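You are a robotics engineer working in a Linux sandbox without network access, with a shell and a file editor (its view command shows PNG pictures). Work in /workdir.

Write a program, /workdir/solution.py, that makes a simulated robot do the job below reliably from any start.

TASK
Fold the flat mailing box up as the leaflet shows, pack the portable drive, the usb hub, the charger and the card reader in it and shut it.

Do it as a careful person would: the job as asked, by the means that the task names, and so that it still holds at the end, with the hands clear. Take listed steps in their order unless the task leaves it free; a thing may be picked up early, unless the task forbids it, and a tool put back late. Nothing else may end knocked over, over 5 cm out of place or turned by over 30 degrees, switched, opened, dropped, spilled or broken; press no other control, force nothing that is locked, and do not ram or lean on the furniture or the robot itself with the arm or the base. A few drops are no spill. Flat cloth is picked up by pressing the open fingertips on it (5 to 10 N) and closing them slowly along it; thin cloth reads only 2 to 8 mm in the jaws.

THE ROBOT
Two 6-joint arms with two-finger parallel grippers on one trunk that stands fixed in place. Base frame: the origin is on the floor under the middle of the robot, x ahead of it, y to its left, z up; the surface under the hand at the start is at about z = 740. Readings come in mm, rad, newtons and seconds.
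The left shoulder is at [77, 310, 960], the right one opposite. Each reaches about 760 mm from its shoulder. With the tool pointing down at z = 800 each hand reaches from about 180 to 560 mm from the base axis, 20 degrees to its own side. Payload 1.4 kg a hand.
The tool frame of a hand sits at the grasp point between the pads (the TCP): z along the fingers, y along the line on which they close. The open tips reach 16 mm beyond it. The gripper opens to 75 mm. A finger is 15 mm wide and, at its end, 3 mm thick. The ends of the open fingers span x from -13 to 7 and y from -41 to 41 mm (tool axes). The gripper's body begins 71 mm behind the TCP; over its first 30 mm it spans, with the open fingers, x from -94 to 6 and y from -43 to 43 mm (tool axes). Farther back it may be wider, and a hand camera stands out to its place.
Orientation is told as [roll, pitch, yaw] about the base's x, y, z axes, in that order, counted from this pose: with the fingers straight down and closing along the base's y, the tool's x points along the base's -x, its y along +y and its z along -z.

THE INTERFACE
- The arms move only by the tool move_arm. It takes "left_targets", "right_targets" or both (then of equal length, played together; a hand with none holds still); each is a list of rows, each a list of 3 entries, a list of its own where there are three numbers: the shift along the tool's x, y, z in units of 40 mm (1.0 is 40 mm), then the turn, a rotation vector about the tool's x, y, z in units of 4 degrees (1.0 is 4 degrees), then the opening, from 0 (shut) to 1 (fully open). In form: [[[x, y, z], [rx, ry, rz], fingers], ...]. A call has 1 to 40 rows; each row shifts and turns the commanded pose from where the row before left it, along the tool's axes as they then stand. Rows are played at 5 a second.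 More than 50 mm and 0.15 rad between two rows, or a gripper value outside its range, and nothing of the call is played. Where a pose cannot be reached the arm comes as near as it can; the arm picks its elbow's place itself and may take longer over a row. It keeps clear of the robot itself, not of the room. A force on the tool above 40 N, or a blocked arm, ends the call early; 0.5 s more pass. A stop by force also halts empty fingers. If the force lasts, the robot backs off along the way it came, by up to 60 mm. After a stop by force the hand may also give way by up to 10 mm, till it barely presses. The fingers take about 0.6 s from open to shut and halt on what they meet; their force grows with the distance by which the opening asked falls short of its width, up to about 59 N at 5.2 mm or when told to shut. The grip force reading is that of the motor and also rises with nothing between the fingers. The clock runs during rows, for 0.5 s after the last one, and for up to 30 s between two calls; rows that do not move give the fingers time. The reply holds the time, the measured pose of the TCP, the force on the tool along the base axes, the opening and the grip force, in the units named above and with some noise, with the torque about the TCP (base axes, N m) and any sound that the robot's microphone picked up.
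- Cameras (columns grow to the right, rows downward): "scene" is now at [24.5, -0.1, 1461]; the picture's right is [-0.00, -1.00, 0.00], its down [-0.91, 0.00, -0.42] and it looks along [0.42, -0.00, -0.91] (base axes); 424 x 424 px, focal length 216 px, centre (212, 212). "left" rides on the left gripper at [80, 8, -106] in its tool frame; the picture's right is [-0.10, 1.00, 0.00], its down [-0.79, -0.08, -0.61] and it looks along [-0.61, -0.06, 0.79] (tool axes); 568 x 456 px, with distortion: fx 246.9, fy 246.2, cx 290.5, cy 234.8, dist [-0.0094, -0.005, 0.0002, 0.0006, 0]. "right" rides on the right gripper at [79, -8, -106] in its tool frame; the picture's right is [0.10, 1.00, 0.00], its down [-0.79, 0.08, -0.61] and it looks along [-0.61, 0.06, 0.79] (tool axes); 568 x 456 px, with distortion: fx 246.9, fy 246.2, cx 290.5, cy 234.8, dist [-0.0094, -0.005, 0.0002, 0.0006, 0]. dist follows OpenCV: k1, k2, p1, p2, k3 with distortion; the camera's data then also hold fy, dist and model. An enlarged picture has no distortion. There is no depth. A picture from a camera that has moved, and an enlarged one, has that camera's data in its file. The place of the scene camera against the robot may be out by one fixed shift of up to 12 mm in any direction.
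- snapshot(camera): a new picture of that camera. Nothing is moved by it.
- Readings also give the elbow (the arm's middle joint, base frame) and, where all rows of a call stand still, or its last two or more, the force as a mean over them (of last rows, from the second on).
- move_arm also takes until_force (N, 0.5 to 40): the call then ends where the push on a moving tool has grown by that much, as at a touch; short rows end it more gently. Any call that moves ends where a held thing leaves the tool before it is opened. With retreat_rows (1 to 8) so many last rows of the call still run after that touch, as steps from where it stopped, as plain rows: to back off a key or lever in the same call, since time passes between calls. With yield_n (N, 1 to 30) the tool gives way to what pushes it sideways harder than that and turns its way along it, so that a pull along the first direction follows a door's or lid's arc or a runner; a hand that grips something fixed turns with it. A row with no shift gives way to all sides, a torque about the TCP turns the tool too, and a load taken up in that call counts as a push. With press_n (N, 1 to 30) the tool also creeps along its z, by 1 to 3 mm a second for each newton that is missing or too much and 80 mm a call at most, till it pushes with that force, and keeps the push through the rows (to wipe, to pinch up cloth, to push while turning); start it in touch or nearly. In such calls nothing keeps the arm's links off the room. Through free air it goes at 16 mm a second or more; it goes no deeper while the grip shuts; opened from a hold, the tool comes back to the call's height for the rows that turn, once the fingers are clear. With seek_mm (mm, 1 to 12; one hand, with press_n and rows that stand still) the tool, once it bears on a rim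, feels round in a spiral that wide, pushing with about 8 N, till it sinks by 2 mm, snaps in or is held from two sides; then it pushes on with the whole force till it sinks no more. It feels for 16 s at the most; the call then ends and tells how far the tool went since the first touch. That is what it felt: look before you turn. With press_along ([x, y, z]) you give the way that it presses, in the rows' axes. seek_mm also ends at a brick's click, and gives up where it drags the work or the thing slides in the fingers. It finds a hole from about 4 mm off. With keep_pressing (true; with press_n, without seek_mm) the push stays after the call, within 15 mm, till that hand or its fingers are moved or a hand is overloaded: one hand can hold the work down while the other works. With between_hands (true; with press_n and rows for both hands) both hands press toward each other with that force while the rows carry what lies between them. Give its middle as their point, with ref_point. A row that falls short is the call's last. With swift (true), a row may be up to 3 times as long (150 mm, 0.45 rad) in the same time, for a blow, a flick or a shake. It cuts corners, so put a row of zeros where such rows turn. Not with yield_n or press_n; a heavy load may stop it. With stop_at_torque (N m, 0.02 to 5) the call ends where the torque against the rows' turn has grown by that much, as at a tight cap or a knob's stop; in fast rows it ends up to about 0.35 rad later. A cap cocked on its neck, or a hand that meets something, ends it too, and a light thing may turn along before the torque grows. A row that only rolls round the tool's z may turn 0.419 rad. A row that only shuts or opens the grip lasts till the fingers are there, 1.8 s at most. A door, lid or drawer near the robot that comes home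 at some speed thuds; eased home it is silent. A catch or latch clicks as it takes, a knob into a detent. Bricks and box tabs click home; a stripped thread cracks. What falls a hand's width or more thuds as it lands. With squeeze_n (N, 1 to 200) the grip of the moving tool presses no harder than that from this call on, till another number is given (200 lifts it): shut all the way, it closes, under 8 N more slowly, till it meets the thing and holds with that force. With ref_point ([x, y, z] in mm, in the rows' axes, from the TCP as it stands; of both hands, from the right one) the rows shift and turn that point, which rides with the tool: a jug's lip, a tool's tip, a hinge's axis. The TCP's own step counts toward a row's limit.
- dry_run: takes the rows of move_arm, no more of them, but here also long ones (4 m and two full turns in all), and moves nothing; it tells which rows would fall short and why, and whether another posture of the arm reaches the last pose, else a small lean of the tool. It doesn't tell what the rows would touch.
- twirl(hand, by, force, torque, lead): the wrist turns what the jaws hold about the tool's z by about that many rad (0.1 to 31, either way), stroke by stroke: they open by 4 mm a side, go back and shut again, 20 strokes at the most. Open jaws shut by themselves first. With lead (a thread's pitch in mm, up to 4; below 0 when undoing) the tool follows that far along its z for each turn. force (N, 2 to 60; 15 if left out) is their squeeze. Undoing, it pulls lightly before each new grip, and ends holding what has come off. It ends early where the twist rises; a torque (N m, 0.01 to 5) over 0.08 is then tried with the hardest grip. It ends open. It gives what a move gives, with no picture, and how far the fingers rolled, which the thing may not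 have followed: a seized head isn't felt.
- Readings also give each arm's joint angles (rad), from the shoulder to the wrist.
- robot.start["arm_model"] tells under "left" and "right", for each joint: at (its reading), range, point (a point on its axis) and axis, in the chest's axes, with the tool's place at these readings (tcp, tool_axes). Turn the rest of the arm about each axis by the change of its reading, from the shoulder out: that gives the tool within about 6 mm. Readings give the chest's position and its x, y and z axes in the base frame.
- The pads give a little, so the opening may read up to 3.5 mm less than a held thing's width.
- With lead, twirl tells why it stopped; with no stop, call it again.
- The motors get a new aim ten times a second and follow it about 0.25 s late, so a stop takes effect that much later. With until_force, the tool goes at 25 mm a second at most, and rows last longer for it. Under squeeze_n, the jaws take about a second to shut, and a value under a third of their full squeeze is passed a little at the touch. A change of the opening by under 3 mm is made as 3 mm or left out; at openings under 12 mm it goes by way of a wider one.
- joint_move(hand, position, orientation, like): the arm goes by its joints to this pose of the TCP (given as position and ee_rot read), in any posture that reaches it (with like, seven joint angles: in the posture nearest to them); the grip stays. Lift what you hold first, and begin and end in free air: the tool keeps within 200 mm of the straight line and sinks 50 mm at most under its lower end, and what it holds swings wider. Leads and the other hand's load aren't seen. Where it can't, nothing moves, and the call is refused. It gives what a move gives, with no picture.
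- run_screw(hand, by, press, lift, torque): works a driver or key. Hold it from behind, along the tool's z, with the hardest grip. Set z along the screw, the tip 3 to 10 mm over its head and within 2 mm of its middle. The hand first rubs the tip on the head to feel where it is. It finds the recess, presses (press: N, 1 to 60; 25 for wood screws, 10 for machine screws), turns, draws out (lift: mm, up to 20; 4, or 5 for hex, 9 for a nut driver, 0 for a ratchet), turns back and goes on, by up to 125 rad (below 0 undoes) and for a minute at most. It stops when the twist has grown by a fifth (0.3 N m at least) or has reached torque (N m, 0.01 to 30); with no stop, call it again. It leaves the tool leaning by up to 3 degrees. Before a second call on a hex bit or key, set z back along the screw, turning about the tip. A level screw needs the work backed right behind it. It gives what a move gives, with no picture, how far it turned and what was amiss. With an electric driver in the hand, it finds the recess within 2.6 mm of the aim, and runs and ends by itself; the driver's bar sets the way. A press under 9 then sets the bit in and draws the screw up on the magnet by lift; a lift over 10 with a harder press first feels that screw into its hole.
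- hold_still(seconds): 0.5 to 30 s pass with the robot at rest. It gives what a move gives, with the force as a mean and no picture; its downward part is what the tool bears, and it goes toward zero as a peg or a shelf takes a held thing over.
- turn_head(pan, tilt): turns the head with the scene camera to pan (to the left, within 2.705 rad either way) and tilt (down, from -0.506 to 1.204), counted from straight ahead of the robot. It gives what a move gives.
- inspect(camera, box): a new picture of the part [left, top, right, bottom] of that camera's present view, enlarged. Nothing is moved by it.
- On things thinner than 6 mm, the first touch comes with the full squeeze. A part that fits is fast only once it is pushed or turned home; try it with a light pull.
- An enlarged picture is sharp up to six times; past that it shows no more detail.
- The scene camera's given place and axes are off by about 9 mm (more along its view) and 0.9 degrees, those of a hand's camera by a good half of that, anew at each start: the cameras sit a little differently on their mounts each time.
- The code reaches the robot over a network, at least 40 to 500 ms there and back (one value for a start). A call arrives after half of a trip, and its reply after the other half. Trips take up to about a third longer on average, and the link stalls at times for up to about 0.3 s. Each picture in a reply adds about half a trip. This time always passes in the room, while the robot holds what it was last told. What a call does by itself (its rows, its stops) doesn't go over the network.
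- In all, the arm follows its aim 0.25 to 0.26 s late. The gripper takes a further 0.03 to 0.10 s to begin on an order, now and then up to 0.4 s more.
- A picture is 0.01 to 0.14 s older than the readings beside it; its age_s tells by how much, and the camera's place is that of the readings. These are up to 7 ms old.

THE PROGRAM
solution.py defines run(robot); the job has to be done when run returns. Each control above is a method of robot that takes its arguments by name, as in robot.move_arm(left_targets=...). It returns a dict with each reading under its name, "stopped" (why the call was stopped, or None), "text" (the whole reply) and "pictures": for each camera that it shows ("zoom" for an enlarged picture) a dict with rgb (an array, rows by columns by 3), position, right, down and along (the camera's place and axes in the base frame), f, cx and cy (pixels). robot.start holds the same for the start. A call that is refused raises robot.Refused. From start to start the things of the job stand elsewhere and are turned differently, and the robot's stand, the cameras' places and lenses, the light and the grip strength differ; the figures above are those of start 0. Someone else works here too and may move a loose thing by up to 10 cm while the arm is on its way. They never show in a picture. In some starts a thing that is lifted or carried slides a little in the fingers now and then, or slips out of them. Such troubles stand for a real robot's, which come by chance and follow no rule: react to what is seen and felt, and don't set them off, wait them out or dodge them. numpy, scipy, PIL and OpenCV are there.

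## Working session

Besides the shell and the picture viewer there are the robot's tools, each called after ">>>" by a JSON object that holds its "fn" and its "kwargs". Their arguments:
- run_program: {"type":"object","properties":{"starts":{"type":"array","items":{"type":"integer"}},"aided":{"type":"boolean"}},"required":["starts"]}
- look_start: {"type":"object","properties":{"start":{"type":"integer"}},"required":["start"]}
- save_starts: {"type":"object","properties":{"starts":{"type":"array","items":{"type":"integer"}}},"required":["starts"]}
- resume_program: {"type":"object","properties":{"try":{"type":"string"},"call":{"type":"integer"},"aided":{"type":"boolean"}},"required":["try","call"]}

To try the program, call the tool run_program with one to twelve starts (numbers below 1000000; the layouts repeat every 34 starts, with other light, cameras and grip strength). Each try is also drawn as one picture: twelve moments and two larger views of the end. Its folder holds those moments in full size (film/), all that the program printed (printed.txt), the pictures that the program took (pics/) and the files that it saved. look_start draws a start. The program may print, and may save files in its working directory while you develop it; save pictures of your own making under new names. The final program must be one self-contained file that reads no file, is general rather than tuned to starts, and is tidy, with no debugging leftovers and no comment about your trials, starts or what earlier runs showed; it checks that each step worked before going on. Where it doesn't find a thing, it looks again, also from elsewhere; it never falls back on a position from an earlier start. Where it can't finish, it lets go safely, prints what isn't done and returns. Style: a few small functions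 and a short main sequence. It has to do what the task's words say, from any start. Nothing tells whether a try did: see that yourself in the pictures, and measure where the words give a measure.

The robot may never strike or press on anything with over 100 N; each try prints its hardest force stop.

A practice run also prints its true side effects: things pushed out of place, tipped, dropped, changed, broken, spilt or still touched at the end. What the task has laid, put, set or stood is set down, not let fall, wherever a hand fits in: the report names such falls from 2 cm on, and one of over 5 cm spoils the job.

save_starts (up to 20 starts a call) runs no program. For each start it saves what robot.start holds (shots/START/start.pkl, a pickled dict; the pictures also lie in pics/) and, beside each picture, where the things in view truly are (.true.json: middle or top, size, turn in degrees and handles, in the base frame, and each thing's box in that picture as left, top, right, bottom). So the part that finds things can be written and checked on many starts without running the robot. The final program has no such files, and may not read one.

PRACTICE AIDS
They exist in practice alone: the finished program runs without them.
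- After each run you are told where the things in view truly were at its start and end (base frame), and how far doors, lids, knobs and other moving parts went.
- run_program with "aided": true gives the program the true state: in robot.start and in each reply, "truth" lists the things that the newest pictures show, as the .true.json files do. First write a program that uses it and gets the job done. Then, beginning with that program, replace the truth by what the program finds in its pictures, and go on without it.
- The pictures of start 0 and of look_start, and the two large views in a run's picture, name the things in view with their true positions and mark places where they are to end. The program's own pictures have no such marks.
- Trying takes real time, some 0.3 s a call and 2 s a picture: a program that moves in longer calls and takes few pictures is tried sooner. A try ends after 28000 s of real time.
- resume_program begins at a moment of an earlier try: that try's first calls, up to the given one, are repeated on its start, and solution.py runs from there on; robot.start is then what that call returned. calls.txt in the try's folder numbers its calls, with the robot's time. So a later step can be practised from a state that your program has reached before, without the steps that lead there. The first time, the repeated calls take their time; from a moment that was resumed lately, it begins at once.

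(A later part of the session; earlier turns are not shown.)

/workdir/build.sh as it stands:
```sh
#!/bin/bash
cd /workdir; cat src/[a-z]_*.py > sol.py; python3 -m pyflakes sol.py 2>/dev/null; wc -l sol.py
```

```bash
cd /workdir && cat src/a_base.py src/b_arm.py
```

```text
"""Fold the flat mailing box as the leaflet shows, pack the four devices in it and shut it.

Lengths are in mm, forces in N and angles in degrees (joint angles in rad). The box frame has its
origin on the table under the middle of the base panel, u towards the lid, v to the left and z up.
A hand, and the side of the box that it works on, is named by the sign of v.
"""
import itertools
from contextlib import suppress
from dataclasses import dataclass, field, replace
from functools import cached_property, lru_cache

import cv2
import numpy as np
from scipy.ndimage import convolve1d, map_coordinates, maximum_filter1d, minimum_filter1d
from scipy.optimize import least_squares
from scipy.spatial import cKDTree
from scipy.spatial.transform import Rotation

LEFT, RIGHT = 1, -1
HANDS = {LEFT: 'left', RIGHT: 'right'}
TABLE = 740.0
CARD = 2.6
U, V, UP = np.eye(3)
DOWN = np.diag([-1.0, 1.0, -1.0])
TIP = np.array([0.0, 0.0, 16.0])
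NO_FORCE = np.zeros(3)


class Trouble(Exception):
    """A step did not go as planned; the hands let go and the robot looks again."""


class GiveUp(Exception):
    """A step cannot be done; the message names it."""


# ------------------------------------------------------------------------------------ geometry

def vec(*values):
    return np.array(values, float)


def norm(x):
    return float(np.linalg.norm(x))


def cos_sin(angle):
    return np.cos(np.radians(angle)), np.sin(np.radians(angle))


def rot(axis, angle=1.0):
    """Rotation by the rotation vector axis * angle."""
    return cv2.Rodrigues(np.radians(np.asarray(axis, float) * angle))[0]


def turn_between(first, second):
    """Rotation vector from one set of axes to another, told in the first."""
    return np.degrees(Rotation.from_matrix(first.T @ second).as_rotvec())


def frame(place):
    """Origin and axes of a thing that stands on the table at (x, y, yaw)."""
    return vec(place[0], place[1], TABLE), rot(UP, place[2])


def placed(place, points):
    origin, axes = frame(place)
    return origin + np.asarray(points, float) @ axes.T


def seen_from(place, points):
    origin, axes = frame(place)
    return (points - origin) @ axes


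def tool(lean=0, pitch=0, yaw=0):
    """Axes of a hand that points down, its wrist leant towards +v and pitched towards +u."""
    return rot(U, -lean) @ rot(UP, yaw) @ rot(V, pitch) @ DOWN


def climb(score, start, steps, halvings):
    """Maximise a score one number at a time, with steps that shrink."""
    best, top = np.array(start, float), score(start)
    for scale in 0.5 ** np.arange(halvings + 1):
        for _ in range(8):
            before = top
            for step in np.r_[np.diag(steps), -np.diag(steps)] * scale:
                while (value := score(best + step)) > top:
                    best, top = best + step, value
            if top == before:
                break
    return best, top


@dataclass
class Aim:
    """Where the point `at` of a hand is to be, with what axes, opening and force on the work."""
    p: np.ndarray
    R: np.ndarray
    g: float = 0.0
    F: np.ndarray = field(default_factory=NO_FORCE.copy)
    at: np.ndarray = field(default_factory=TIP.copy)

    def __post_init__(self):
        self.p, self.F, self.at = vec(*self.p), vec(*self.F), vec(*self.at)

    def but(self, **changes):
        if 'at' in changes and 'p' not in changes:
            changes['p'] = self.p + self.R @ (vec(*changes['at']) - self.at)
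        return replace(self, **changes)

    def shifted(self, shift):
        return self.but(p=self.p + shift)

    def out_of(self, place):
        """The same aim in the base frame, if it is told in the frame of a place."""
        axes = frame(place)[1]
        return self.but(p=placed(place, self.p), R=axes @ self.R, F=axes @ self.F)

    def into(self, place):
        axes = frame(place)[1]
        return self.but(p=seen_from(place, self.p), R=axes.T @ self.R, F=axes.T @ self.F)


def interpolate(start, goals, step=30, turn=6, force_step=2.5):
    """Aims in small steps through goals; a goal is an aim, a dict of changes or a point."""
    way = [start]
    for goal in goals:
        if not isinstance(goal, Aim):
            goal = way[-1].but(**goal) if isinstance(goal, dict) else way[-1].but(p=goal)
        last = way[-1].but(at=goal.at)
        shift, spin, more = goal.p - last.p, turn_between(last.R, goal.R), goal.F - last.F
        size = max(norm(shift) / step, norm(spin) / turn, norm(more) / force_step)
        count = max(1, int(np.ceil(size - 1e-6)))
        way += [goal.but(p=last.p + shift * k, R=last.R @ rot(spin, k), F=last.F + more * k)
                for k in np.arange(1, count + 1) / count]
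    return way[1:]


# ------------------------------------------------------------------------------------ the arms

LOW = vec(-2.5, -1.536, 0.45, -1.536, -1.536, -2.059)
HIGH = vec(2.5, 2.059, 3.054, 1.536, 1.536, 2.059)
STIFFNESS = vec(80, 80, 80, 10, 10, 10) * 1000
FRICTION = np.radians([0.25, 0.7, 0.5, 0.35, 0.35, 0.3])
LINKS = (((20, 0, 0), V, 0), ((0, 0, 264), V, -90), ((245, 0, 60), V, -90),
         ((0, 0, -74), U, 0), ((0, 0, 0), UP, 0))
WRIST = vec(-44, 0, -166.3)
SHOULDER_PLATE = (163, 843)
# Likely size of an arm's errors: joint zeros, base shift and turn, camera shift and turn, sag.
ERROR_SIZE = np.r_[2, 2, 2, 6, 6, 6, 30, 30, 30, 1, 1, 1, 5, 5, 6, 0.8, 0.8, 0.8,
                   0.01, 0.15, 0.3, 1, 1, 1]


@lru_cache(maxsize=64)
def hand_balls(opening):
    """Balls (x, y, z, radius in tool axes) that outline the fingers, their body and the camera."""
    finger = [(x, opening / 2 + 1.5 + 0.1 * back, 15 - back, 2.5 + 0.1 * back)
              for back in range(0, 81, 10) for x in np.linspace(4, -5 - back, 2 + back // 15)]
    body = [(x, y, -80, 9) for x in np.linspace(-86, -2, 6) for y in (7, 22, 37)]
    half = np.array(finger + body)
    return np.r_[half, half * [1, -1, 1, 1], [(82, 0, -108, 25), (45, 0, -130, 12)]]


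class Arm:
    """Kinematics of one arm, the errors of its readings, and what it was last told."""

    def __init__(self, side, start):
        self.side, self.name = side, HANDS[side]
        self.base = vec(*start['chest position']) + vec(60, 300 * side, 0)
        self.errors = np.zeros(len(ERROR_SIZE))
        self.mount = View(start['pictures'][self.name]).pose_in(*self.read(start))
        self.take_up(start, start[self.name + '_opening'])

    def read(self, reply):
        axes = Rotation.from_euler('xyz', reply[self.name + '_ee_rot']).as_matrix() @ DOWN
        return vec(*reply[self.name + '_position']), axes

    def take_up(self, reply, opening):
        """Go on from the measured pose."""
        self.told = (*self.read(reply), min(opening, 75))
        self.rest_at(self.joints(*self.read(reply)))

    def rest_at(self, joints):
        p, axes = self.true_pose(joints)
        self.aim = Aim(p + axes @ TIP, axes, self.told[2])
        self.last, self.drag = joints, np.zeros(6)

    def chain(self, joints):
        """Tool place, tool axes, joint points and joint axes."""
        p, turned = self.base, rot(UP, np.degrees(joints[0]))
        points, axes = [p], [UP]
        for (offset, axis, zero), angle in zip(LINKS, np.degrees(joints[1:])):
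            p = p + turned @ offset
            points.append(p)
            axes.append(turned @ axis)
            turned = turned @ rot(axis, angle + zero)
        return p + turned @ WRIST, turned @ DOWN, np.array(points), np.array(axes)

    def joints(self, p, axes):
        """Joint angles for a tool pose; beyond reach the elbow comes out past its end."""
        wrist = p - axes @ DOWN @ WRIST - self.base
        swing = np.arctan2(wrist[1], wrist[0])
        hand = rot(UP, -np.degrees(swing)) @ axes @ DOWN
        pitch = np.arctan2(hand[0, 2], hand[2, 2])
        x, z = np.hypot(*wrist[:2]) - 20 + 74 * np.sin(pitch), wrist[2] + 74 * np.cos(pitch)
        upper, fore = 264, np.hypot(245, 60)
        bend = np.arccos(np.clip((x * x + z * z - upper ** 2 - fore ** 2) / (2 * upper * fore), -1, 1))
        lift = np.arctan2(x, z) - np.arctan2(fore * np.sin(bend), upper + fore * np.cos(bend))
        elbow = bend + np.arctan2(60, 245)
        return vec(swing, lift, elbow, pitch - lift - elbow + np.pi,
                   np.arcsin(np.clip(-hand[1, 2], -1, 1)), np.arctan2(hand[1, 0], hand[1, 1]))

    def load(self, joints):
        """Gravity's torque on each joint (N m), less its usual value."""
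        p, hand, points, axes = self.chain(joints)
        middles = [*(points[1:4] + points[2:5]) / 2, points[4] + 10 * hand[:, 2],
                   p + hand @ vec(-30, 0, -95)]
        levers = np.array(middles)[:, None] - points
        torques = (axes[:, 0] * levers[..., 1] - axes[:, 1] * levers[..., 0]) * np.tri(5, 6, 1)
        return -9.81e-3 * vec(1.4, 1.0, 0.45, 0.4, 0.75) @ torques - vec(0, 10, 5, 0, 0, 0)

    def true_pose(self, joints, errors=None, load=None):
        """Where the tool really is when the motors read these angles."""
        errors = self.errors if errors is None else errors
        load = self.load(joints) if load is None else load
        p, axes = self.chain(joints + np.radians(errors[:6] + errors[18:] * load))[:2]
        middle, skew = vec(400, 0, TABLE), rot(errors[9:12])
        return middle + skew @ (p - middle) + errors[6:9], skew @ axes

    def true_mount(self, errors=None):
        errors = self.errors if errors is None else errors
        return self.mount[0] + errors[12:15], rot(errors[15:18]) @ self.mount[1]

    def true_camera(self, joints, errors=None, load=None):
        (p, axes), (at, looks) = self.true_pose(joints, errors, load), self.true_mount(errors)
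        return p + axes @ at, axes @ looks

    def solve(self, aim):
        """Motor angles that put the hand at an aim, and how far beyond them its force lies."""
        middle, skew = vec(400, 0, TABLE), rot(self.errors[9:12])
        p = middle + skew.T @ (aim.p - aim.R @ aim.at - middle - self.errors[6:9])
        true = self.joints(p, skew.T @ aim.R)
        joints = true - np.radians(self.errors[:6] + self.errors[18:] * self.load(true))
        p, hand, points, axes = self.chain(joints)
        give = np.cross(axes, p + hand @ aim.at - points) @ aim.F / STIFFNESS
        room = min(np.min([joints - LOW, HIGH - joints, joints + give - LOW, HIGH - joints - give]),
                   true[2] - LOW[2])
        return joints, give, room

    def can(self, aim, spare=0.06, gap=0):
        """Whether the joints reach an aim with the hand a gap clear of the robot's shoulder plate."""
        joints, give, room = self.solve(aim)
        if room < spare:
            return False
        (p, axes), balls = self.chain(joints + give)[:2], hand_balls(aim.g)
        x, _, z = (p + balls[:, :3] @ axes.T).T - balls[:, 3] - gap
        return not np.any((x < SHOULDER_PLATE[0]) & (z < SHOULDER_PLATE[1]))

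    def commands(self, way):
        """Poses to tell for a row of aims, making up for the joints' softness and friction."""
        solved = [self.solve(aim) for aim in way]
        if min(room for _, _, room in solved) < 0.02:
            raise Trouble(f'the {self.name} hand cannot reach')
        poses = []
        for aim, (joints, give, _) in zip(way, solved):
            self.drag = np.clip(self.drag + 4 * (joints - self.last), -FRICTION, FRICTION)
            self.last, self.aim = joints, aim
            poses.append((*self.chain(joints + give + self.drag)[:2], aim.g))
        return poses

    def swing(self, joints, opening):
        """Poses to tell for going straight by the joints."""
        start = self.joints(*self.told[:2])
        travel = norm(self.chain(joints)[0] - self.told[0])
        count = int(max(np.abs(joints - start).max() / 0.08, travel / 38)) + 1
        return [(*self.chain(start + (joints - start) * (k + 1) / count)[:2], opening)
                for k in range(count)]

    def rows(self, poses, step=48, turn=8.4):
        """Rows of move_arm through poses, each with the pose that it ends in."""
        rows, (p, axes, _) = [], self.told
        for goal, goal_axes, opening in poses:
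            for aim in interpolate(Aim(p, axes), [Aim(goal, goal_axes)], step, turn):
                row = [(axes.T @ (aim.p - p) / 40).tolist(), (turn_between(axes, aim.R) / 4).tolist(),
                       float(np.clip(opening / 75, 0, 1))]
                p, axes = aim.p, aim.R
                rows.append((row, (p, axes, opening)))
        return rows
```

```bash
cd /workdir && ./build.sh && cp solution.py tmp/harness_solution.py && cp sol.py solution.py && cat src/d_rig.py src/j_main.py
```

```text
1842 sol.py
# ------------------------------------------------------------------------------------ the robot

WORLD = vec(0, 0, 0)


class Rig:
    """The robot and the box. Aims are told in the box frame unless another place is given."""

    def __init__(self, robot):
        self.robot, self.reply = robot, robot.start
        self.arms = {side: Arm(side, robot.start) for side in HANDS}
        self.box = Box(WORLD)
        self.scene = View(robot.start['pictures']['scene'])
        self.scene_fix = np.zeros(3), np.eye(3)
        self.clicks = 0

    def joints(self, side):
        return self.arms[side].joints(*self.arms[side].read(self.reply))

    def opening(self, side):
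        return self.reply[HANDS[side] + '_opening']

    def aim(self, side):
        return self.arms[side].aim.into(self.box.place)

    def tip(self, side):
        """Where the aimed point of a hand has got to."""
        p, axes = self.arms[side].true_pose(self.joints(side))
        return seen_from(self.box.place, p + axes @ self.arms[side].aim.at)

    def can(self, side, *aims):
        return all(self.arms[side].can(aim.out_of(self.box.place)) for aim in aims)

    def clears_body(self, side, aims):
        """Whether a way through aims in the base frame is clear of the robot's body; near it, the robot is asked."""
        arm = self.arms[side]
        if all(arm.can(aim, 0, 45) for aim in aims):
            return True
        joints = [sum(arm.solve(aim.shifted(-3 * U))[:2]) for aim in aims]
        poses = arm.swing(joints[0], aims[0].g)[-28:] + [(*arm.chain(j)[:2], aim.g) for j, aim in zip(joints, aims)]
        rows = [row for row, _ in arm.rows(poses, 900, 180)]
        return 'body' not in self.robot.dry_run(**{arm.name + '_targets': rows})['text']

    def first_reachable(self, side, aims, rise=60):
        for aim in aims:
            way = aim.but(p=aim.p + rise * UP, F=NO_FORCE), aim
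            if self.can(side, *way) and self.clears_body(side, [aim.out_of(self.box.place) for aim in way]):
                return aim
        raise Trouble(f'the {HANDS[side]} hand cannot reach')

    def play(self, poses, **options):
        """Move hands through poses; one that has fewer rows waits at its last."""
        rows = {side: self.arms[side].rows(own) for side, own in poses.items()}
        count = max(map(len, rows.values()))
        for own in rows.values():
            (_, _, fingers), end = own[-1]
            own += [([[0, 0, 0], [0, 0, 0], fingers], end)] * (count - len(own))
        for first in range(0, count, 40):
            targets = {}
            for side, own in rows.items():
                targets[HANDS[side] + '_targets'] = [row for row, _ in own[first:first + 40]]
                self.arms[side].told = own[first:first + 40][-1][1]
            self.reply = self.robot.move_arm(**targets, **options)
            self.clicks += self.reply['text'].count('click')
            halted = [arm for arm in self.arms.values()
                      if self.reply['stopped'] or f'{arm.name} hand out of reach' in self.reply['text']]
            for arm in halted:
                arm.take_up(self.reply, arm.told[2])
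            if halted:
                raise Trouble(self.reply['stopped'] or 'a pose was out of reach')

    def move_both(self, goals, step=30, turn=6, force_step=2.5, slack=25, **options):
        """Take each hand through its goals, all in the same time."""
        ways = {side: interpolate(self.aim(side), own, step, turn, force_step) for side, own in goals.items()}
        count = max(map(len, ways.values()))
        ways = {side: [way[(k * len(way) - 1) // count].out_of(self.box.place) for k in range(1, count + 1)]
                for side, way in ways.items()}
        self.play({side: self.arms[side].commands(way) for side, way in ways.items()}, **options)
        for side in goals:
            if norm(self.aim(side).p - self.tip(side)) > slack:
                raise Trouble(f'the {HANDS[side]} hand is not where it should be')

    def move(self, side, *goals, **options):
        self.move_both({side: goals}, **options)

    def swing_joints(self, goals):
        """Go by the joints, through free air; goals are pairs of joint angles and opening."""
        self.play({side: self.arms[side].swing(*goal) for side, goal in goals.items()})
        for side, (joints, _) in goals.items():
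            self.arms[side].rest_at(joints)

    def swing(self, aims):
        solved = {side: self.arms[side].solve(aim.out_of(self.box.place)) for side, aim in aims.items()}
        if min(room for _, _, room in solved.values()) < 0.02:
            raise Trouble('a hand cannot reach')
        self.swing_joints({side: (solved[side][0], aim.g) for side, aim in aims.items()})
        for side, aim in aims.items():
            self.arms[side].aim = aim.out_of(self.box.place)

    def park(self, *sides):
        """Take the hands out of the scene camera's way."""
        goals = {}
        for side in sides or HANDS:
            arm, home = self.arms[side], vec(250, 390 * side, 985)
            if norm(arm.told[0] - home) > 1:
                goals[side] = arm.joints(home, tool(yaw=20 * side)), arm.told[2]
        if goals:
            self.swing_joints(goals)

    def let_go(self):
        """Ease off, open what grips, draw back along the fingers and make the commands known again."""
        for side, arm in self.arms.items():
            p, axes = arm.read(self.reply)
            width = self.opening(side)
            opening = arm.told[2] if width < 1.5 else 75 if width < 20 else min(75, width + 12)
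            back = p - 50 * axes[:, 2]
            way = [(p, axes, opening)] * 4 + [(back, axes, opening), (back + 70 * UP, axes, opening)]
            if p[2] < TABLE + 200:
                with suppress(Trouble):
                    self.play({side: way}, squeeze_n=200)
            with suppress(self.robot.Refused):
                self.reply = self.robot.joint_move(
                    hand=arm.name, position=self.reply[arm.name + '_position'],
                    orientation=self.reply[arm.name + '_ee_rot'], like=self.reply[arm.name + '_joint angles'])
            arm.take_up(self.reply, opening)
        with suppress(Trouble):
            self.park()

    def scene_view(self, points=None):
        """A picture of the scene camera, enlarged to the points if any are given."""
        self.park()
        if points is None:
            view = self.scene = View(self.robot.snapshot(camera='scene')['pictures']['scene'])
        else:
            pixels, size = self.scene.project(points), len(self.scene.light)
            half = min(np.ptp(pixels, axis=0).max() / 2 + 12, size / 2)
            middle = np.clip((pixels.min(0) + pixels.max(0)) / 2, half, size - half)
            part = [int(x) for x in (*(middle - half), *(middle + half))]
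            view = View(self.robot.inspect(camera='scene', box=part)['pictures']['zoom'])
        view.camera = view.camera[0] + self.scene_fix[0], self.scene_fix[1] @ view.camera[1]
        return view

    def hand_view(self, side):
        self.reply = self.robot.hold_still(seconds=0.5)
        view = View(self.robot.snapshot(camera=HANDS[side])['pictures'][HANDS[side]])
        view.camera = self.arms[side].true_camera(self.joints(side))
        return view

    def look(self, *unknown):
        """Find the box again, and the angles of the creases named."""
        for wide in (False, True, False, False):
            before = Box(self.box.place, self.box.folds)
            view = self.scene_view(table_corners() if wide else np.concatenate(self.box.solids()))
            if self.box.fit(view, unknown, wide) < 0.45:
                self.box.place = before.place
                self.box.folds |= before.folds
            elif norm(self.box.place - before.place) < 25:
                return view
        raise GiveUp('finding the box')


def table_corners():
    return np.array(list(itertools.product((200, 700), (-410, 410), [TABLE])))


def attempt(rig, what, act, unknown=()):
    """Try a step, let go if it goes wrong, and look at the box afterwards."""
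    try:
        act()
    except (Trouble, rig.robot.Refused) as trouble:
        print(f'{what}: {trouble}')
        rig.let_go()
    rig.look(*unknown)


# ------------------------------------------------------------------------------------ the job

ROOMY, TURNING, TURNED = vec(345, -10, 0), vec(345, 25, -45), vec(380, 60, -90)


def ensure(rig, what, is_done, act, unknown=(), tries=4):
    """Do a step and look at its result; do it again if it did not work."""
    for _ in range(tries):
        if not is_done():
            attempt(rig, what, act, unknown)
    if not is_done():
        raise GiveUp(what)


def keep_at(rig, *way):
    def is_there():
        return norm((rig.box.place - way[-1])[:2]) < 12 and abs(rig.box.place[2] - way[-1][2]) < 5
    ensure(rig, 'sliding the box into place', is_there, lambda: slide_box(rig, *way))


def fold_tray(rig, first, work):
    """Steps 1 to 6 of the leaflet."""
    box, folds = rig.box, rig.box.folds
    for side in (first, -first):
        clear_way(rig, first, work)
        ensure(rig, 'folding the side walls up', lambda: side_is_up(box, side), lambda: fold_side(rig, side),
               [('side', side), ('front ear', side), ('back ear', side)])
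        clear_way(rig, first, work)
        keep_at(rig, work)
    for side in HANDS:
        ears = [('front ear', side), ('back ear', side)]
        ensure(rig, 'folding the ears in', lambda: all(ear_is_in(box, *ear) for ear in ears),
               lambda: fold_ears(rig, side), [*ears, ('side', side)])
        keep_at(rig, work)
    ensure(rig, 'folding the front wall up', lambda: folds['front'] > 18, lambda: raise_front(rig), ['front'])
    keep_at(rig, work)
    ensure(rig, 'rolling the inner wall over', lambda: is_rolled(box), lambda: roll_front(rig), ['front'])
    clear_way(rig, first, work)
    ensure(rig, 'folding the back wall up', lambda: folds['back'] > 28, lambda: raise_back(rig), ['back', 'lid'])


def shut_box(rig):
    """Steps 7 and 8 of the leaflet."""
    folds = rig.box.folds
    keep_at(rig, ROOMY)
    ensure(rig, 'laying the lid back', lambda: folds['back'] < 22, lambda: lay_lid_back(rig), ['back', 'lid'])
    for side in HANDS:
        ensure(rig, 'folding the lid wings', lambda: folds['wing', side] > 86, lambda: fold_wing(rig, side),
               [('wing', side), 'back'])
    keep_at(rig, TURNING, TURNED)
    ensure(rig, 'folding the tuck flap', lambda: folds['tuck'] > 36, lambda: fold_tuck(rig), ['tuck', 'back'])
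    ensure(rig, 'shutting the lid', lambda: lid_angle(rig.box) > 176, lambda: close_box(rig), ['back', 'lid'], 5)


def run(robot):
    rig = Rig(robot)
    stages = {'finding the box': lambda: calibrate(rig),
              'folding the tray': lambda: fold_tray(rig, *choose_work(rig)),
              'packing the devices': lambda: pack(rig),
              'shutting the box': lambda: shut_box(rig)}
    for done, stage in enumerate(stages.values()):
        try:
            stage()
        except Exception as reason:
            print(f'Gave up at: {reason}. Not done: {", ".join(list(stages)[done:])}.')
            rig.let_go()
            return
    print('The box is folded, packed and shut.')
```

>>> {"fn": "run_program", "kwargs": {"starts": [8,11,14,16]}}

```text
start 8: the program ran to its end; ended at 1005 s after 656 calls; force stops 1, the hardest at 40 N; side effects: none; picture: runs/103_start8/film.png
truly, at the start (base frame, mm): flat mailing box middle [381.0, -24.0, 741.0], turned -83.0 degrees; portable drive middle [389.0, 167.0, 748.0], turned 90.0 degrees; flat mailing box inside top [383.0, -24.0, 743.0], turned -83.0 degrees; usb hub middle [576.0, 190.0, 749.0], turned 101.0 degrees; charger middle [422.0, -274.0, 750.0], turned 136.0 degrees; card reader middle [549.0, -229.0, 748.0], turned -3.0 degrees; flat mailing box left side middle [366.0, 99.0, 741.0], turned to 0.0 degrees (shut 90.0, open 0.0); flat mailing box left front ear middle [270.0, 87.0, 741.0], turned to -0.0 degrees (shut 90.0, open 0.0); flat mailing box front wall middle [287.0, -36.0, 741.0], turned to -0.0 degrees (shut 90.0, open 0.0); flat mailing box wall top middle [262.0, -39.0, 741.0], turned to -0.0 degrees (shut 90.0, open 0.0); flat mailing box left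 back ear middle [459.0, 110.0, 741.0], turned to 0.0 degrees (shut 90.0, open 0.0); flat mailing box inner wall middle [236.0, -42.0, 741.0], turned to -0.0 degrees (shut 90.0, open 0.0); flat mailing box back wall middle [474.0, -13.0, 741.0], turned to -0.0 degrees (shut 90.0, open 0.0); flat mailing box left lid wing middle [552.0, 111.0, 741.0], turned to 0.0 degrees (shut 90.0, open 0.0); flat mailing box right side middle [396.0, -148.0, 741.0], turned to 0.0 degrees (shut 90.0, open 0.0); flat mailing box right front ear middle [300.0, -159.0, 741.0], turned to -0.0 degrees (shut 90.0, open 0.0)
truly, at the end (base frame, mm): flat mailing box middle [387.0, 58.0, 741.0], turned -179.0 degrees; flat mailing box inside top [387.0, 57.0, 743.0], turned -179.0 degrees; usb hub middle [429.0, 88.0, 752.0], turned -89.0 degrees; air bulb middle [295.0, 435.0, 784.0], turned -90.0 degrees; key brush middle [295.0, 495.0, 781.0], turned -90.0 degrees; lens pen middle [295.0, 555.0, 773.0], turned -90.0 degrees; purple cloth middle [496.0, 346.0, 760.0], its own corners [[442.0, 272.0, 742.0], [510.0, 319.0, 741.0], [621.0, 341.0, 741.0], [391.0, 427.0, 741.0]], 31% lying open; flat mailing box wall top middle [386.0, 127.0, 787.0], turned to 88.6 degrees (shut 90.0, open 0.0); flat mailing box front wall middle [386.0, 130.0, 764.0], turned to 89.4 degrees (shut 90.0, open 0.0); flat mailing box inner wall middle [386.0, 123.0, 765.0], turned to 90.5 degrees (shut 90.0, open 0.0); flat mailing box lid flap middle [386.0, 119.0, 762.0], turned to 84.4 degrees (shut 90.0, open 0.0); supply tester middle [220.0, -710.0, 751.0], turned -176.0 degrees; kit tray middle [476.0, 590.0, 753.0], turned -90.0 degrees; flat mailing box right side middle [285.0, 58.0, 764.0], turned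 to 89.7 degrees (shut 90.0, open 0.0); flat mailing box right lid wing middle [291.0, 53.0, 766.0], turned to 93.6 degrees (shut 90.0, open 0.0); flat mailing box lid middle [387.0, 51.0, 783.0], turned to 95.2 degrees (shut 90.0, open 0.0)
truly, parts that move: flat mailing box left side turns from 90 (shut) to 0 (open) degrees: 0 at the start, 0 to 150.9 on the way, 91.5 at the end; flat mailing box left front ear turns from 90 (shut) to 0 (open) degrees: -0 at the start, -40.3 to 158.2 on the way, 89.6 at the end; flat mailing box front wall turns from 90 (shut) to 0 (open) degrees: -0 at the start, -0 to 104.7 on the way, 89.4 at the end; flat mailing box wall top turns from 90 (shut) to 0 (open) degrees: -0 at the start, -0 to 99 on the way, 88.6 at the end; flat mailing box left back ear turns from 90 (shut) to 0 (open) degrees: 0 at the start, -40.2 to 172 on the way, 89.5 at the end; flat mailing box inner wall turns from 90 (shut) to 0 (open) degrees: -0 at the start, -0 to 111.3 on the way, 90.5 at the end; flat mailing box back wall turns from 90 (shut) to 0 (open) degrees: -0 at the start, -1.2 to 90.6 on the way, 87.4 at the end; flat mailing box left lid wing turns from 90 (shut) to 0 (open) degrees: 0 at the start, 0 to 172 on the way, 93.9 at the end
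moving the charger: stopped in row 5 (right hand): the held thing left the tool; the commanded pose is now the measured one
folding the lid wings: stopped in row 3 (right hand): the arm was blocked (hand on something outside); the commanded pose is now the measured one
folding the lid wings: stopped in row 4 (left hand): the force on the tool passed its limit at 40 N (the readings are from after the stop); the commanded pose is now the measured one
The box is folded, packed and shut.

start 11: the program ran to its end; ended at 689 s after 448 calls; force stops 0; side effects: none; picture: runs/103_start11/film.png
truly, at the start (base frame, mm): flat mailing box middle [454.0, 2.0, 741.0], turned -116.0 degrees; portable drive middle [349.0, 231.0, 748.0], turned 13.0 degrees; flat mailing box inside top [455.0, 1.0, 743.0], turned -116.0 degrees; usb hub middle [572.0, 215.0, 749.0], turned 73.0 degrees; charger middle [327.0, -245.0, 750.0], turned -93.0 degrees; card reader middle [476.0, -279.0, 748.0], turned -88.0 degrees; flat mailing box left front ear middle [422.0, 156.0, 741.0], turned to 0.0 degrees (shut 90.0, open 0.0); flat mailing box inner wall middle [323.0, 66.0, 741.0], turned to 0.0 degrees (shut 90.0, open 0.0); flat mailing box wall top middle [346.0, 55.0, 741.0], turned to 0.0 degrees (shut 90.0, open 0.0); flat mailing box front wall middle [369.0, 43.0, 741.0], turned to 0.0 degrees (shut 90.0, open 0.0); flat mailing box left side middle [509.0, 113.0, 741.0], turned to 0.0 degrees (shut 90.0, open 0.0); purple cloth middle [496.0, 346.0, 760.0], its own corners [[442.0, 272.0, 742.0], [510.0, 319.0, 741.0], [621.0, 341.0, 741.0], [391.0, 427.0, 741.0]], 31% lying open; flat mailing box right front ear middle [312.0, -67.0, 741.0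], turned to -0.0 degrees (shut 90.0, open 0.0); flat mailing box left back ear middle [593.0, 72.0, 742.0], turned to 0.0 degrees (shut 90.0, open 0.0); air bulb middle [295.0, 435.0, 784.0], turned -90.0 degrees; flat mailing box back wall middle [539.0, -40.0, 742.0], turned to 0.0 degrees (shut 90.0, open 0.0)
truly, at the end (base frame, mm): flat mailing box middle [416.0, 8.0, 742.0], turned -88.0 degrees; portable drive middle [349.0, 231.0, 748.0], turned 13.0 degrees; flat mailing box inside top [418.0, 8.0, 743.0], turned -88.0 degrees; usb hub middle [572.0, 215.0, 749.0], turned 73.0 degrees; charger middle [327.0, -245.0, 750.0], turned -93.0 degrees; card reader middle [476.0, -279.0, 748.0], turned -88.0 degrees; air bulb middle [295.0, 435.0, 784.0], turned -90.0 degrees; key brush middle [295.0, 495.0, 781.0], turned -90.0 degrees; lens pen middle [295.0, 555.0, 773.0], turned -90.0 degrees; purple cloth middle [496.0, 346.0, 760.0], its own corners [[442.0, 272.0, 742.0], [510.0, 319.0, 741.0], [621.0, 341.0, 741.0], [391.0, 427.0, 741.0]], 31% lying open; flat mailing box left front ear middle [348.0, 104.0, 777.0], turned to 98.2 degrees (shut 90.0, open 0.0); flat mailing box left side middle [412.0, 126.0, 758.0], turned to 45.1 degrees (shut 90.0, open 0.0); flat mailing box right front ear middle [361.0, -80.0, 773.0], turned to 111.8 degrees (shut 90.0, open 0.0); flat mailing box right side middle [420.0, -102.0, 762.0], turned to 66.7 degrees (shut 90.0, open 0.0); kit tray middle [476.0, 590.0, 753.0], turned -90.0 degrees; supply tester middle [220.0, -710.0, 751.0], turned -176.0 degrees
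truly, parts that move: flat mailing box left front ear turns from 90 (shut) to 0 (open) degrees: 0 at the start, -34.2 to 170.5 on the way, 98.2 at the end; flat mailing box inner wall turns from 90 (shut) to 0 (open) degrees: 0 at the start, 0 to 113.7 on the way, 85.1 at the end; flat mailing box wall top turns from 90 (shut) to 0 (open) degrees: 0 at the start, 0 to 157.7 on the way, 96.2 at the end; flat mailing box front wall turns from 90 (shut) to 0 (open) degrees: 0 at the start, 0 to 107.9 on the way, 61.1 at the end; flat mailing box left side turns from 90 (shut) to 0 (open) degrees: 0 at the start, 0 to 149.3 on the way, 45.1 at the end; flat mailing box right front ear turns from 90 (shut) to 0 (open) degrees: -0 at the start, -26.1 to 170.4 on the way, 111.8 at the end; flat mailing box left back ear turns from 90 (shut) to 0 (open) degrees: 0 at the start, -34.1 to 172 on the way, 90.9 at the end; flat mailing box back wall turns from 90 (shut) to 0 (open) degrees: 0 at the start, -1.2 to 0.6 on the way, -0 at the end
folding the back wall up: the fingers missed the wall
folding the back wall up: the fingers missed the wall
folding the back wall up: the fingers missed the wall
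folding the back wall up: the fingers missed the wall
Gave up at: folding the back wall up. Not done: folding the tray, packing the devices, shutting the box.

start 14: the program ran to its end; ended at 1060 s after 674 calls; force stops 0; side effects: none; picture: runs/103_start14/film.png
truly, at the start (base frame, mm): flat mailing box middle [426.0, -61.0, 741.0], turned -104.0 degrees; portable drive middle [348.0, 201.0, 748.0], turned -127.0 degrees; flat mailing box inside top [428.0, -61.0, 743.0], turned -104.0 degrees; usb hub middle [674.0, 106.0, 749.0], turned -175.0 degrees; charger middle [433.0, -282.0, 750.0], turned -6.0 degrees; card reader middle [714.0, -245.0, 748.0], turned 114.0 degrees; flat mailing box right front ear middle [302.0, -158.0, 741.0], turned to -0.0 degrees (shut 90.0, open 0.0); flat mailing box right side middle [396.0, -182.0, 741.0], turned to 0.0 degrees (shut 90.0, open 0.0); flat mailing box left front ear middle [362.0, 83.0, 741.0], turned to -0.0 degrees (shut 90.0, open 0.0); flat mailing box right back ear middle [487.0, -204.0, 741.0], turned to 0.0 degrees (shut 90.0, open 0.0); flat mailing box front wall middle [335.0, -38.0, 741.0], turned to -0.0 degrees (shut 90.0, open 0.0); flat mailing box wall top middle [310.0, -32.0, 741.0], turned to -0.0 degrees (shut 90.0, open 0.0); flat mailing box inner wall middle [285.0, -26.0, 741.0], turned to -0.0 degrees (shut 90.0, open 0.0); flat mailing box left side middle [456.0, 59.0, 741.0], turned to 0.0 degrees (shut 90.0, open 0.0); flat mailing box back wall middle [518.0, -84.0, 741.0], turned to -0.0 degrees (shut 90.0, open 0.0); flat mailing box right lid wing middle [579.0, -217.0, 741.0], turned to 0.0 degrees (shut 90.0, open 0.0)
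truly, at the end (base frame, mm): flat mailing box middle [384.0, -53.0, 741.0], turned -91.0 degrees; portable drive middle [409.0, -15.0, 751.0], turned 179.0 degrees; flat mailing box inside top [386.0, -53.0, 743.0], turned -91.0 degrees; usb hub middle [458.0, 168.0, 756.0], turned -92.0 degrees; charger middle [413.0, -104.0, 753.0], turned 0.0 degrees; card reader middle [358.0, -105.0, 751.0], turned 179.0 degrees; key brush middle [345.0, 445.0, 781.0], turned -90.0 degrees; air bulb middle [345.0, 385.0, 784.0], turned -90.0 degrees; lens pen middle [345.0, 505.0, 773.0], turned -90.0 degrees; flat mailing box right side middle [382.0, -155.0, 764.0], turned to 89.5 degrees (shut 90.0, open 0.0); purple cloth middle [546.0, 296.0, 760.0], its own corners [[492.0, 222.0, 742.0], [560.0, 270.0, 741.0], [671.0, 291.0, 741.0], [440.0, 378.0, 741.0]], 31% lying open; flat mailing box right back ear middle [450.0, -130.0, 764.0], turned to 92.8 degrees (shut 90.0, open 0.0); flat mailing box wall top middle [316.0, -52.0, 786.0], turned to 91.6 degrees (shut 90.0, open 0.0); flat mailing box front wall middle [312.0, -52.0, 764.0], turned to 89.4 degrees (shut 90.0, open 0.0); flat mailing box inner wall middle [319.0, -52.0, 764.0], turned to 87.5 degrees (shut 90.0, open 0.0); flat mailing box right lid wing middle [550.0, -170.0, 804.0], turned to 1.8 degrees (shut 90.0, open 0.0)
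truly, parts that move: flat mailing box right front ear turns from 90 (shut) to 0 (open) degrees: -0 at the start, -44 to 153.8 on the way, 89.6 at the end; flat mailing box right side turns from 90 (shut) to 0 (open) degrees: 0 at the start, 0 to 152 on the way, 89.5 at the end; flat mailing box left front ear turns from 90 (shut) to 0 (open) degrees: -0 at the start, -42.5 to 159.7 on the way, 89.6 at the end; flat mailing box right back ear turns from 90 (shut) to 0 (open) degrees: 0 at the start, -43.9 to 172 on the way, 92.8 at the end; flat mailing box front wall turns from 90 (shut) to 0 (open) degrees: -0 at the start, -0 to 100.5 on the way, 89.4 at the end; flat mailing box wall top turns from 90 (shut) to 0 (open) degrees: -0 at the start, -0 to 93.1 on the way, 91.6 at the end; flat mailing box inner wall turns from 90 (shut) to 0 (open) degrees: -0 at the start, -0 to 111.3 on the way, 87.5 at the end; flat mailing box left side turns from 90 (shut) to 0 (open) degrees: 0 at the start, 0 to 151.5 on the way, 91.7 at the end
moving the usb hub: stopped in row 14 (left hand): the arm was blocked (hand on something outside); the commanded pose is now the measured one
moving the usb hub: it is not where it was
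moving the usb hub: it is not where it was
moving the usb hub: the fingers missed it
moving the usb hub: the fingers missed it
moving the usb hub: the fingers missed it
moving the usb hub: the fingers missed it
moving the usb hub: the fingers missed it
Gave up at: packing the usb hub. Not done: packing the devices, shutting the box.

start 16: the program ran to its end; ended at 1097 s after 762 calls; force stops 0; side effects: none; picture: runs/103_start16/film.png
truly, at the start (base frame, mm): flat mailing box middle [451.0, -26.0, 741.0], turned -64.0 degrees; portable drive middle [436.0, 188.0, 748.0], turned -2.0 degrees; flat mailing box inside top [453.0, -25.0, 743.0], turned -64.0 degrees; usb hub middle [301.0, 152.0, 749.0], turned 114.0 degrees; charger middle [313.0, -242.0, 750.0], turned -119.0 degrees; card reader middle [446.0, -269.0, 748.0], turned 57.0 degrees; flat mailing box left front ear middle [310.0, 42.0, 741.0], turned to -0.0 degrees (shut 90.0, open 0.0); flat mailing box left side middle [397.0, 85.0, 741.0], turned to 0.0 degrees (shut 90.0, open 0.0); flat mailing box left back ear middle [481.0, 126.0, 741.0], turned to 0.0 degrees (shut 90.0, open 0.0); flat mailing box front wall middle [367.0, -68.0, 741.0], turned to -0.0 degrees (shut 90.0, open 0.0); flat mailing box wall top middle [344.0, -79.0, 741.0], turned to -0.0 degrees (shut 90.0, open 0.0); flat mailing box inner wall middle [321.0, -90.0, 741.0], turned to 0.0 degrees (shut 90.0, open 0.0); flat mailing box right front ear middle [419.0, -180.0, 741.0], turned to -0.0 degrees (shut 90.0, open 0.0); flat mailing box back wall middle [536.0, 15.0, 741.0], turned to -0.0 degrees (shut 90.0, open 0.0); flat mailing box left lid wing middle [568.0, 158.0, 741.0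], turned to 0.0 degrees (shut 90.0, open 0.0); flat mailing box right side middle [506.0, -138.0, 741.0], turned to 0.0 degrees (shut 90.0, open 0.0)
truly, at the end (base frame, mm): flat mailing box middle [384.0, 60.0, 741.0], turned -178.0 degrees; portable drive middle [423.0, 35.0, 751.0], turned -87.0 degrees; flat mailing box inside top [384.0, 59.0, 743.0], turned -178.0 degrees; usb hub middle [423.0, 92.0, 752.0], turned 92.0 degrees; charger middle [333.0, 30.0, 753.0], turned -88.0 degrees; air bulb middle [295.0, 435.0, 784.0], turned -90.0 degrees; key brush middle [295.0, 495.0, 781.0], turned -90.0 degrees; lens pen middle [295.0, 555.0, 773.0], turned -90.0 degrees; purple cloth middle [496.0, 346.0, 760.0], its own corners [[442.0, 272.0, 742.0], [510.0, 319.0, 741.0], [621.0, 341.0, 741.0], [391.0, 427.0, 741.0]], 31% lying open; flat mailing box wall top middle [382.0, 129.0, 787.0], turned to 88.6 degrees (shut 90.0, open 0.0); flat mailing box front wall middle [382.0, 132.0, 764.0], turned to 89.4 degrees (shut 90.0, open 0.0); flat mailing box inner wall middle [382.0, 125.0, 765.0], turned to 90.5 degrees (shut 90.0, open 0.0); flat mailing box lid flap middle [383.0, 121.0, 762.0], turned to 84.3 degrees (shut 90.0, open 0.0); kit tray middle [476.0, 590.0, 753.0], turned -90.0 degrees; flat mailing box right side middle [283.0, 57.0, 764.0], turned to 89.7 degrees (shut 90.0, open 0.0); flat mailing box right lid wing middle [289.0, 53.0, 766.0], turned to 93.7 degrees (shut 90.0, open 0.0)
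truly, parts that move: flat mailing box left front ear turns from 90 (shut) to 0 (open) degrees: -0 at the start, -59.3 to 158.6 on the way, 89.6 at the end; flat mailing box left side turns from 90 (shut) to 0 (open) degrees: 0 at the start, 0 to 156.3 on the way, 91.5 at the end; flat mailing box left back ear turns from 90 (shut) to 0 (open) degrees: 0 at the start, -59.3 to 172 on the way, 89.5 at the end; flat mailing box front wall turns from 90 (shut) to 0 (open) degrees: -0 at the start, -0 to 98.2 on the way, 89.4 at the end; flat mailing box wall top turns from 90 (shut) to 0 (open) degrees: -0 at the start, -0 to 98.6 on the way, 88.6 at the end; flat mailing box inner wall turns from 90 (shut) to 0 (open) degrees: 0 at the start, 0 to 113 on the way, 90.5 at the end; flat mailing box right front ear turns from 90 (shut) to 0 (open) degrees: -0 at the start, -33.2 to 155.1 on the way, 89.6 at the end; flat mailing box back wall turns from 90 (shut) to 0 (open) degrees: -0 at the start, -1.2 to 90.6 on the way, 87.4 at the end
The box is folded, packed and shut.
```

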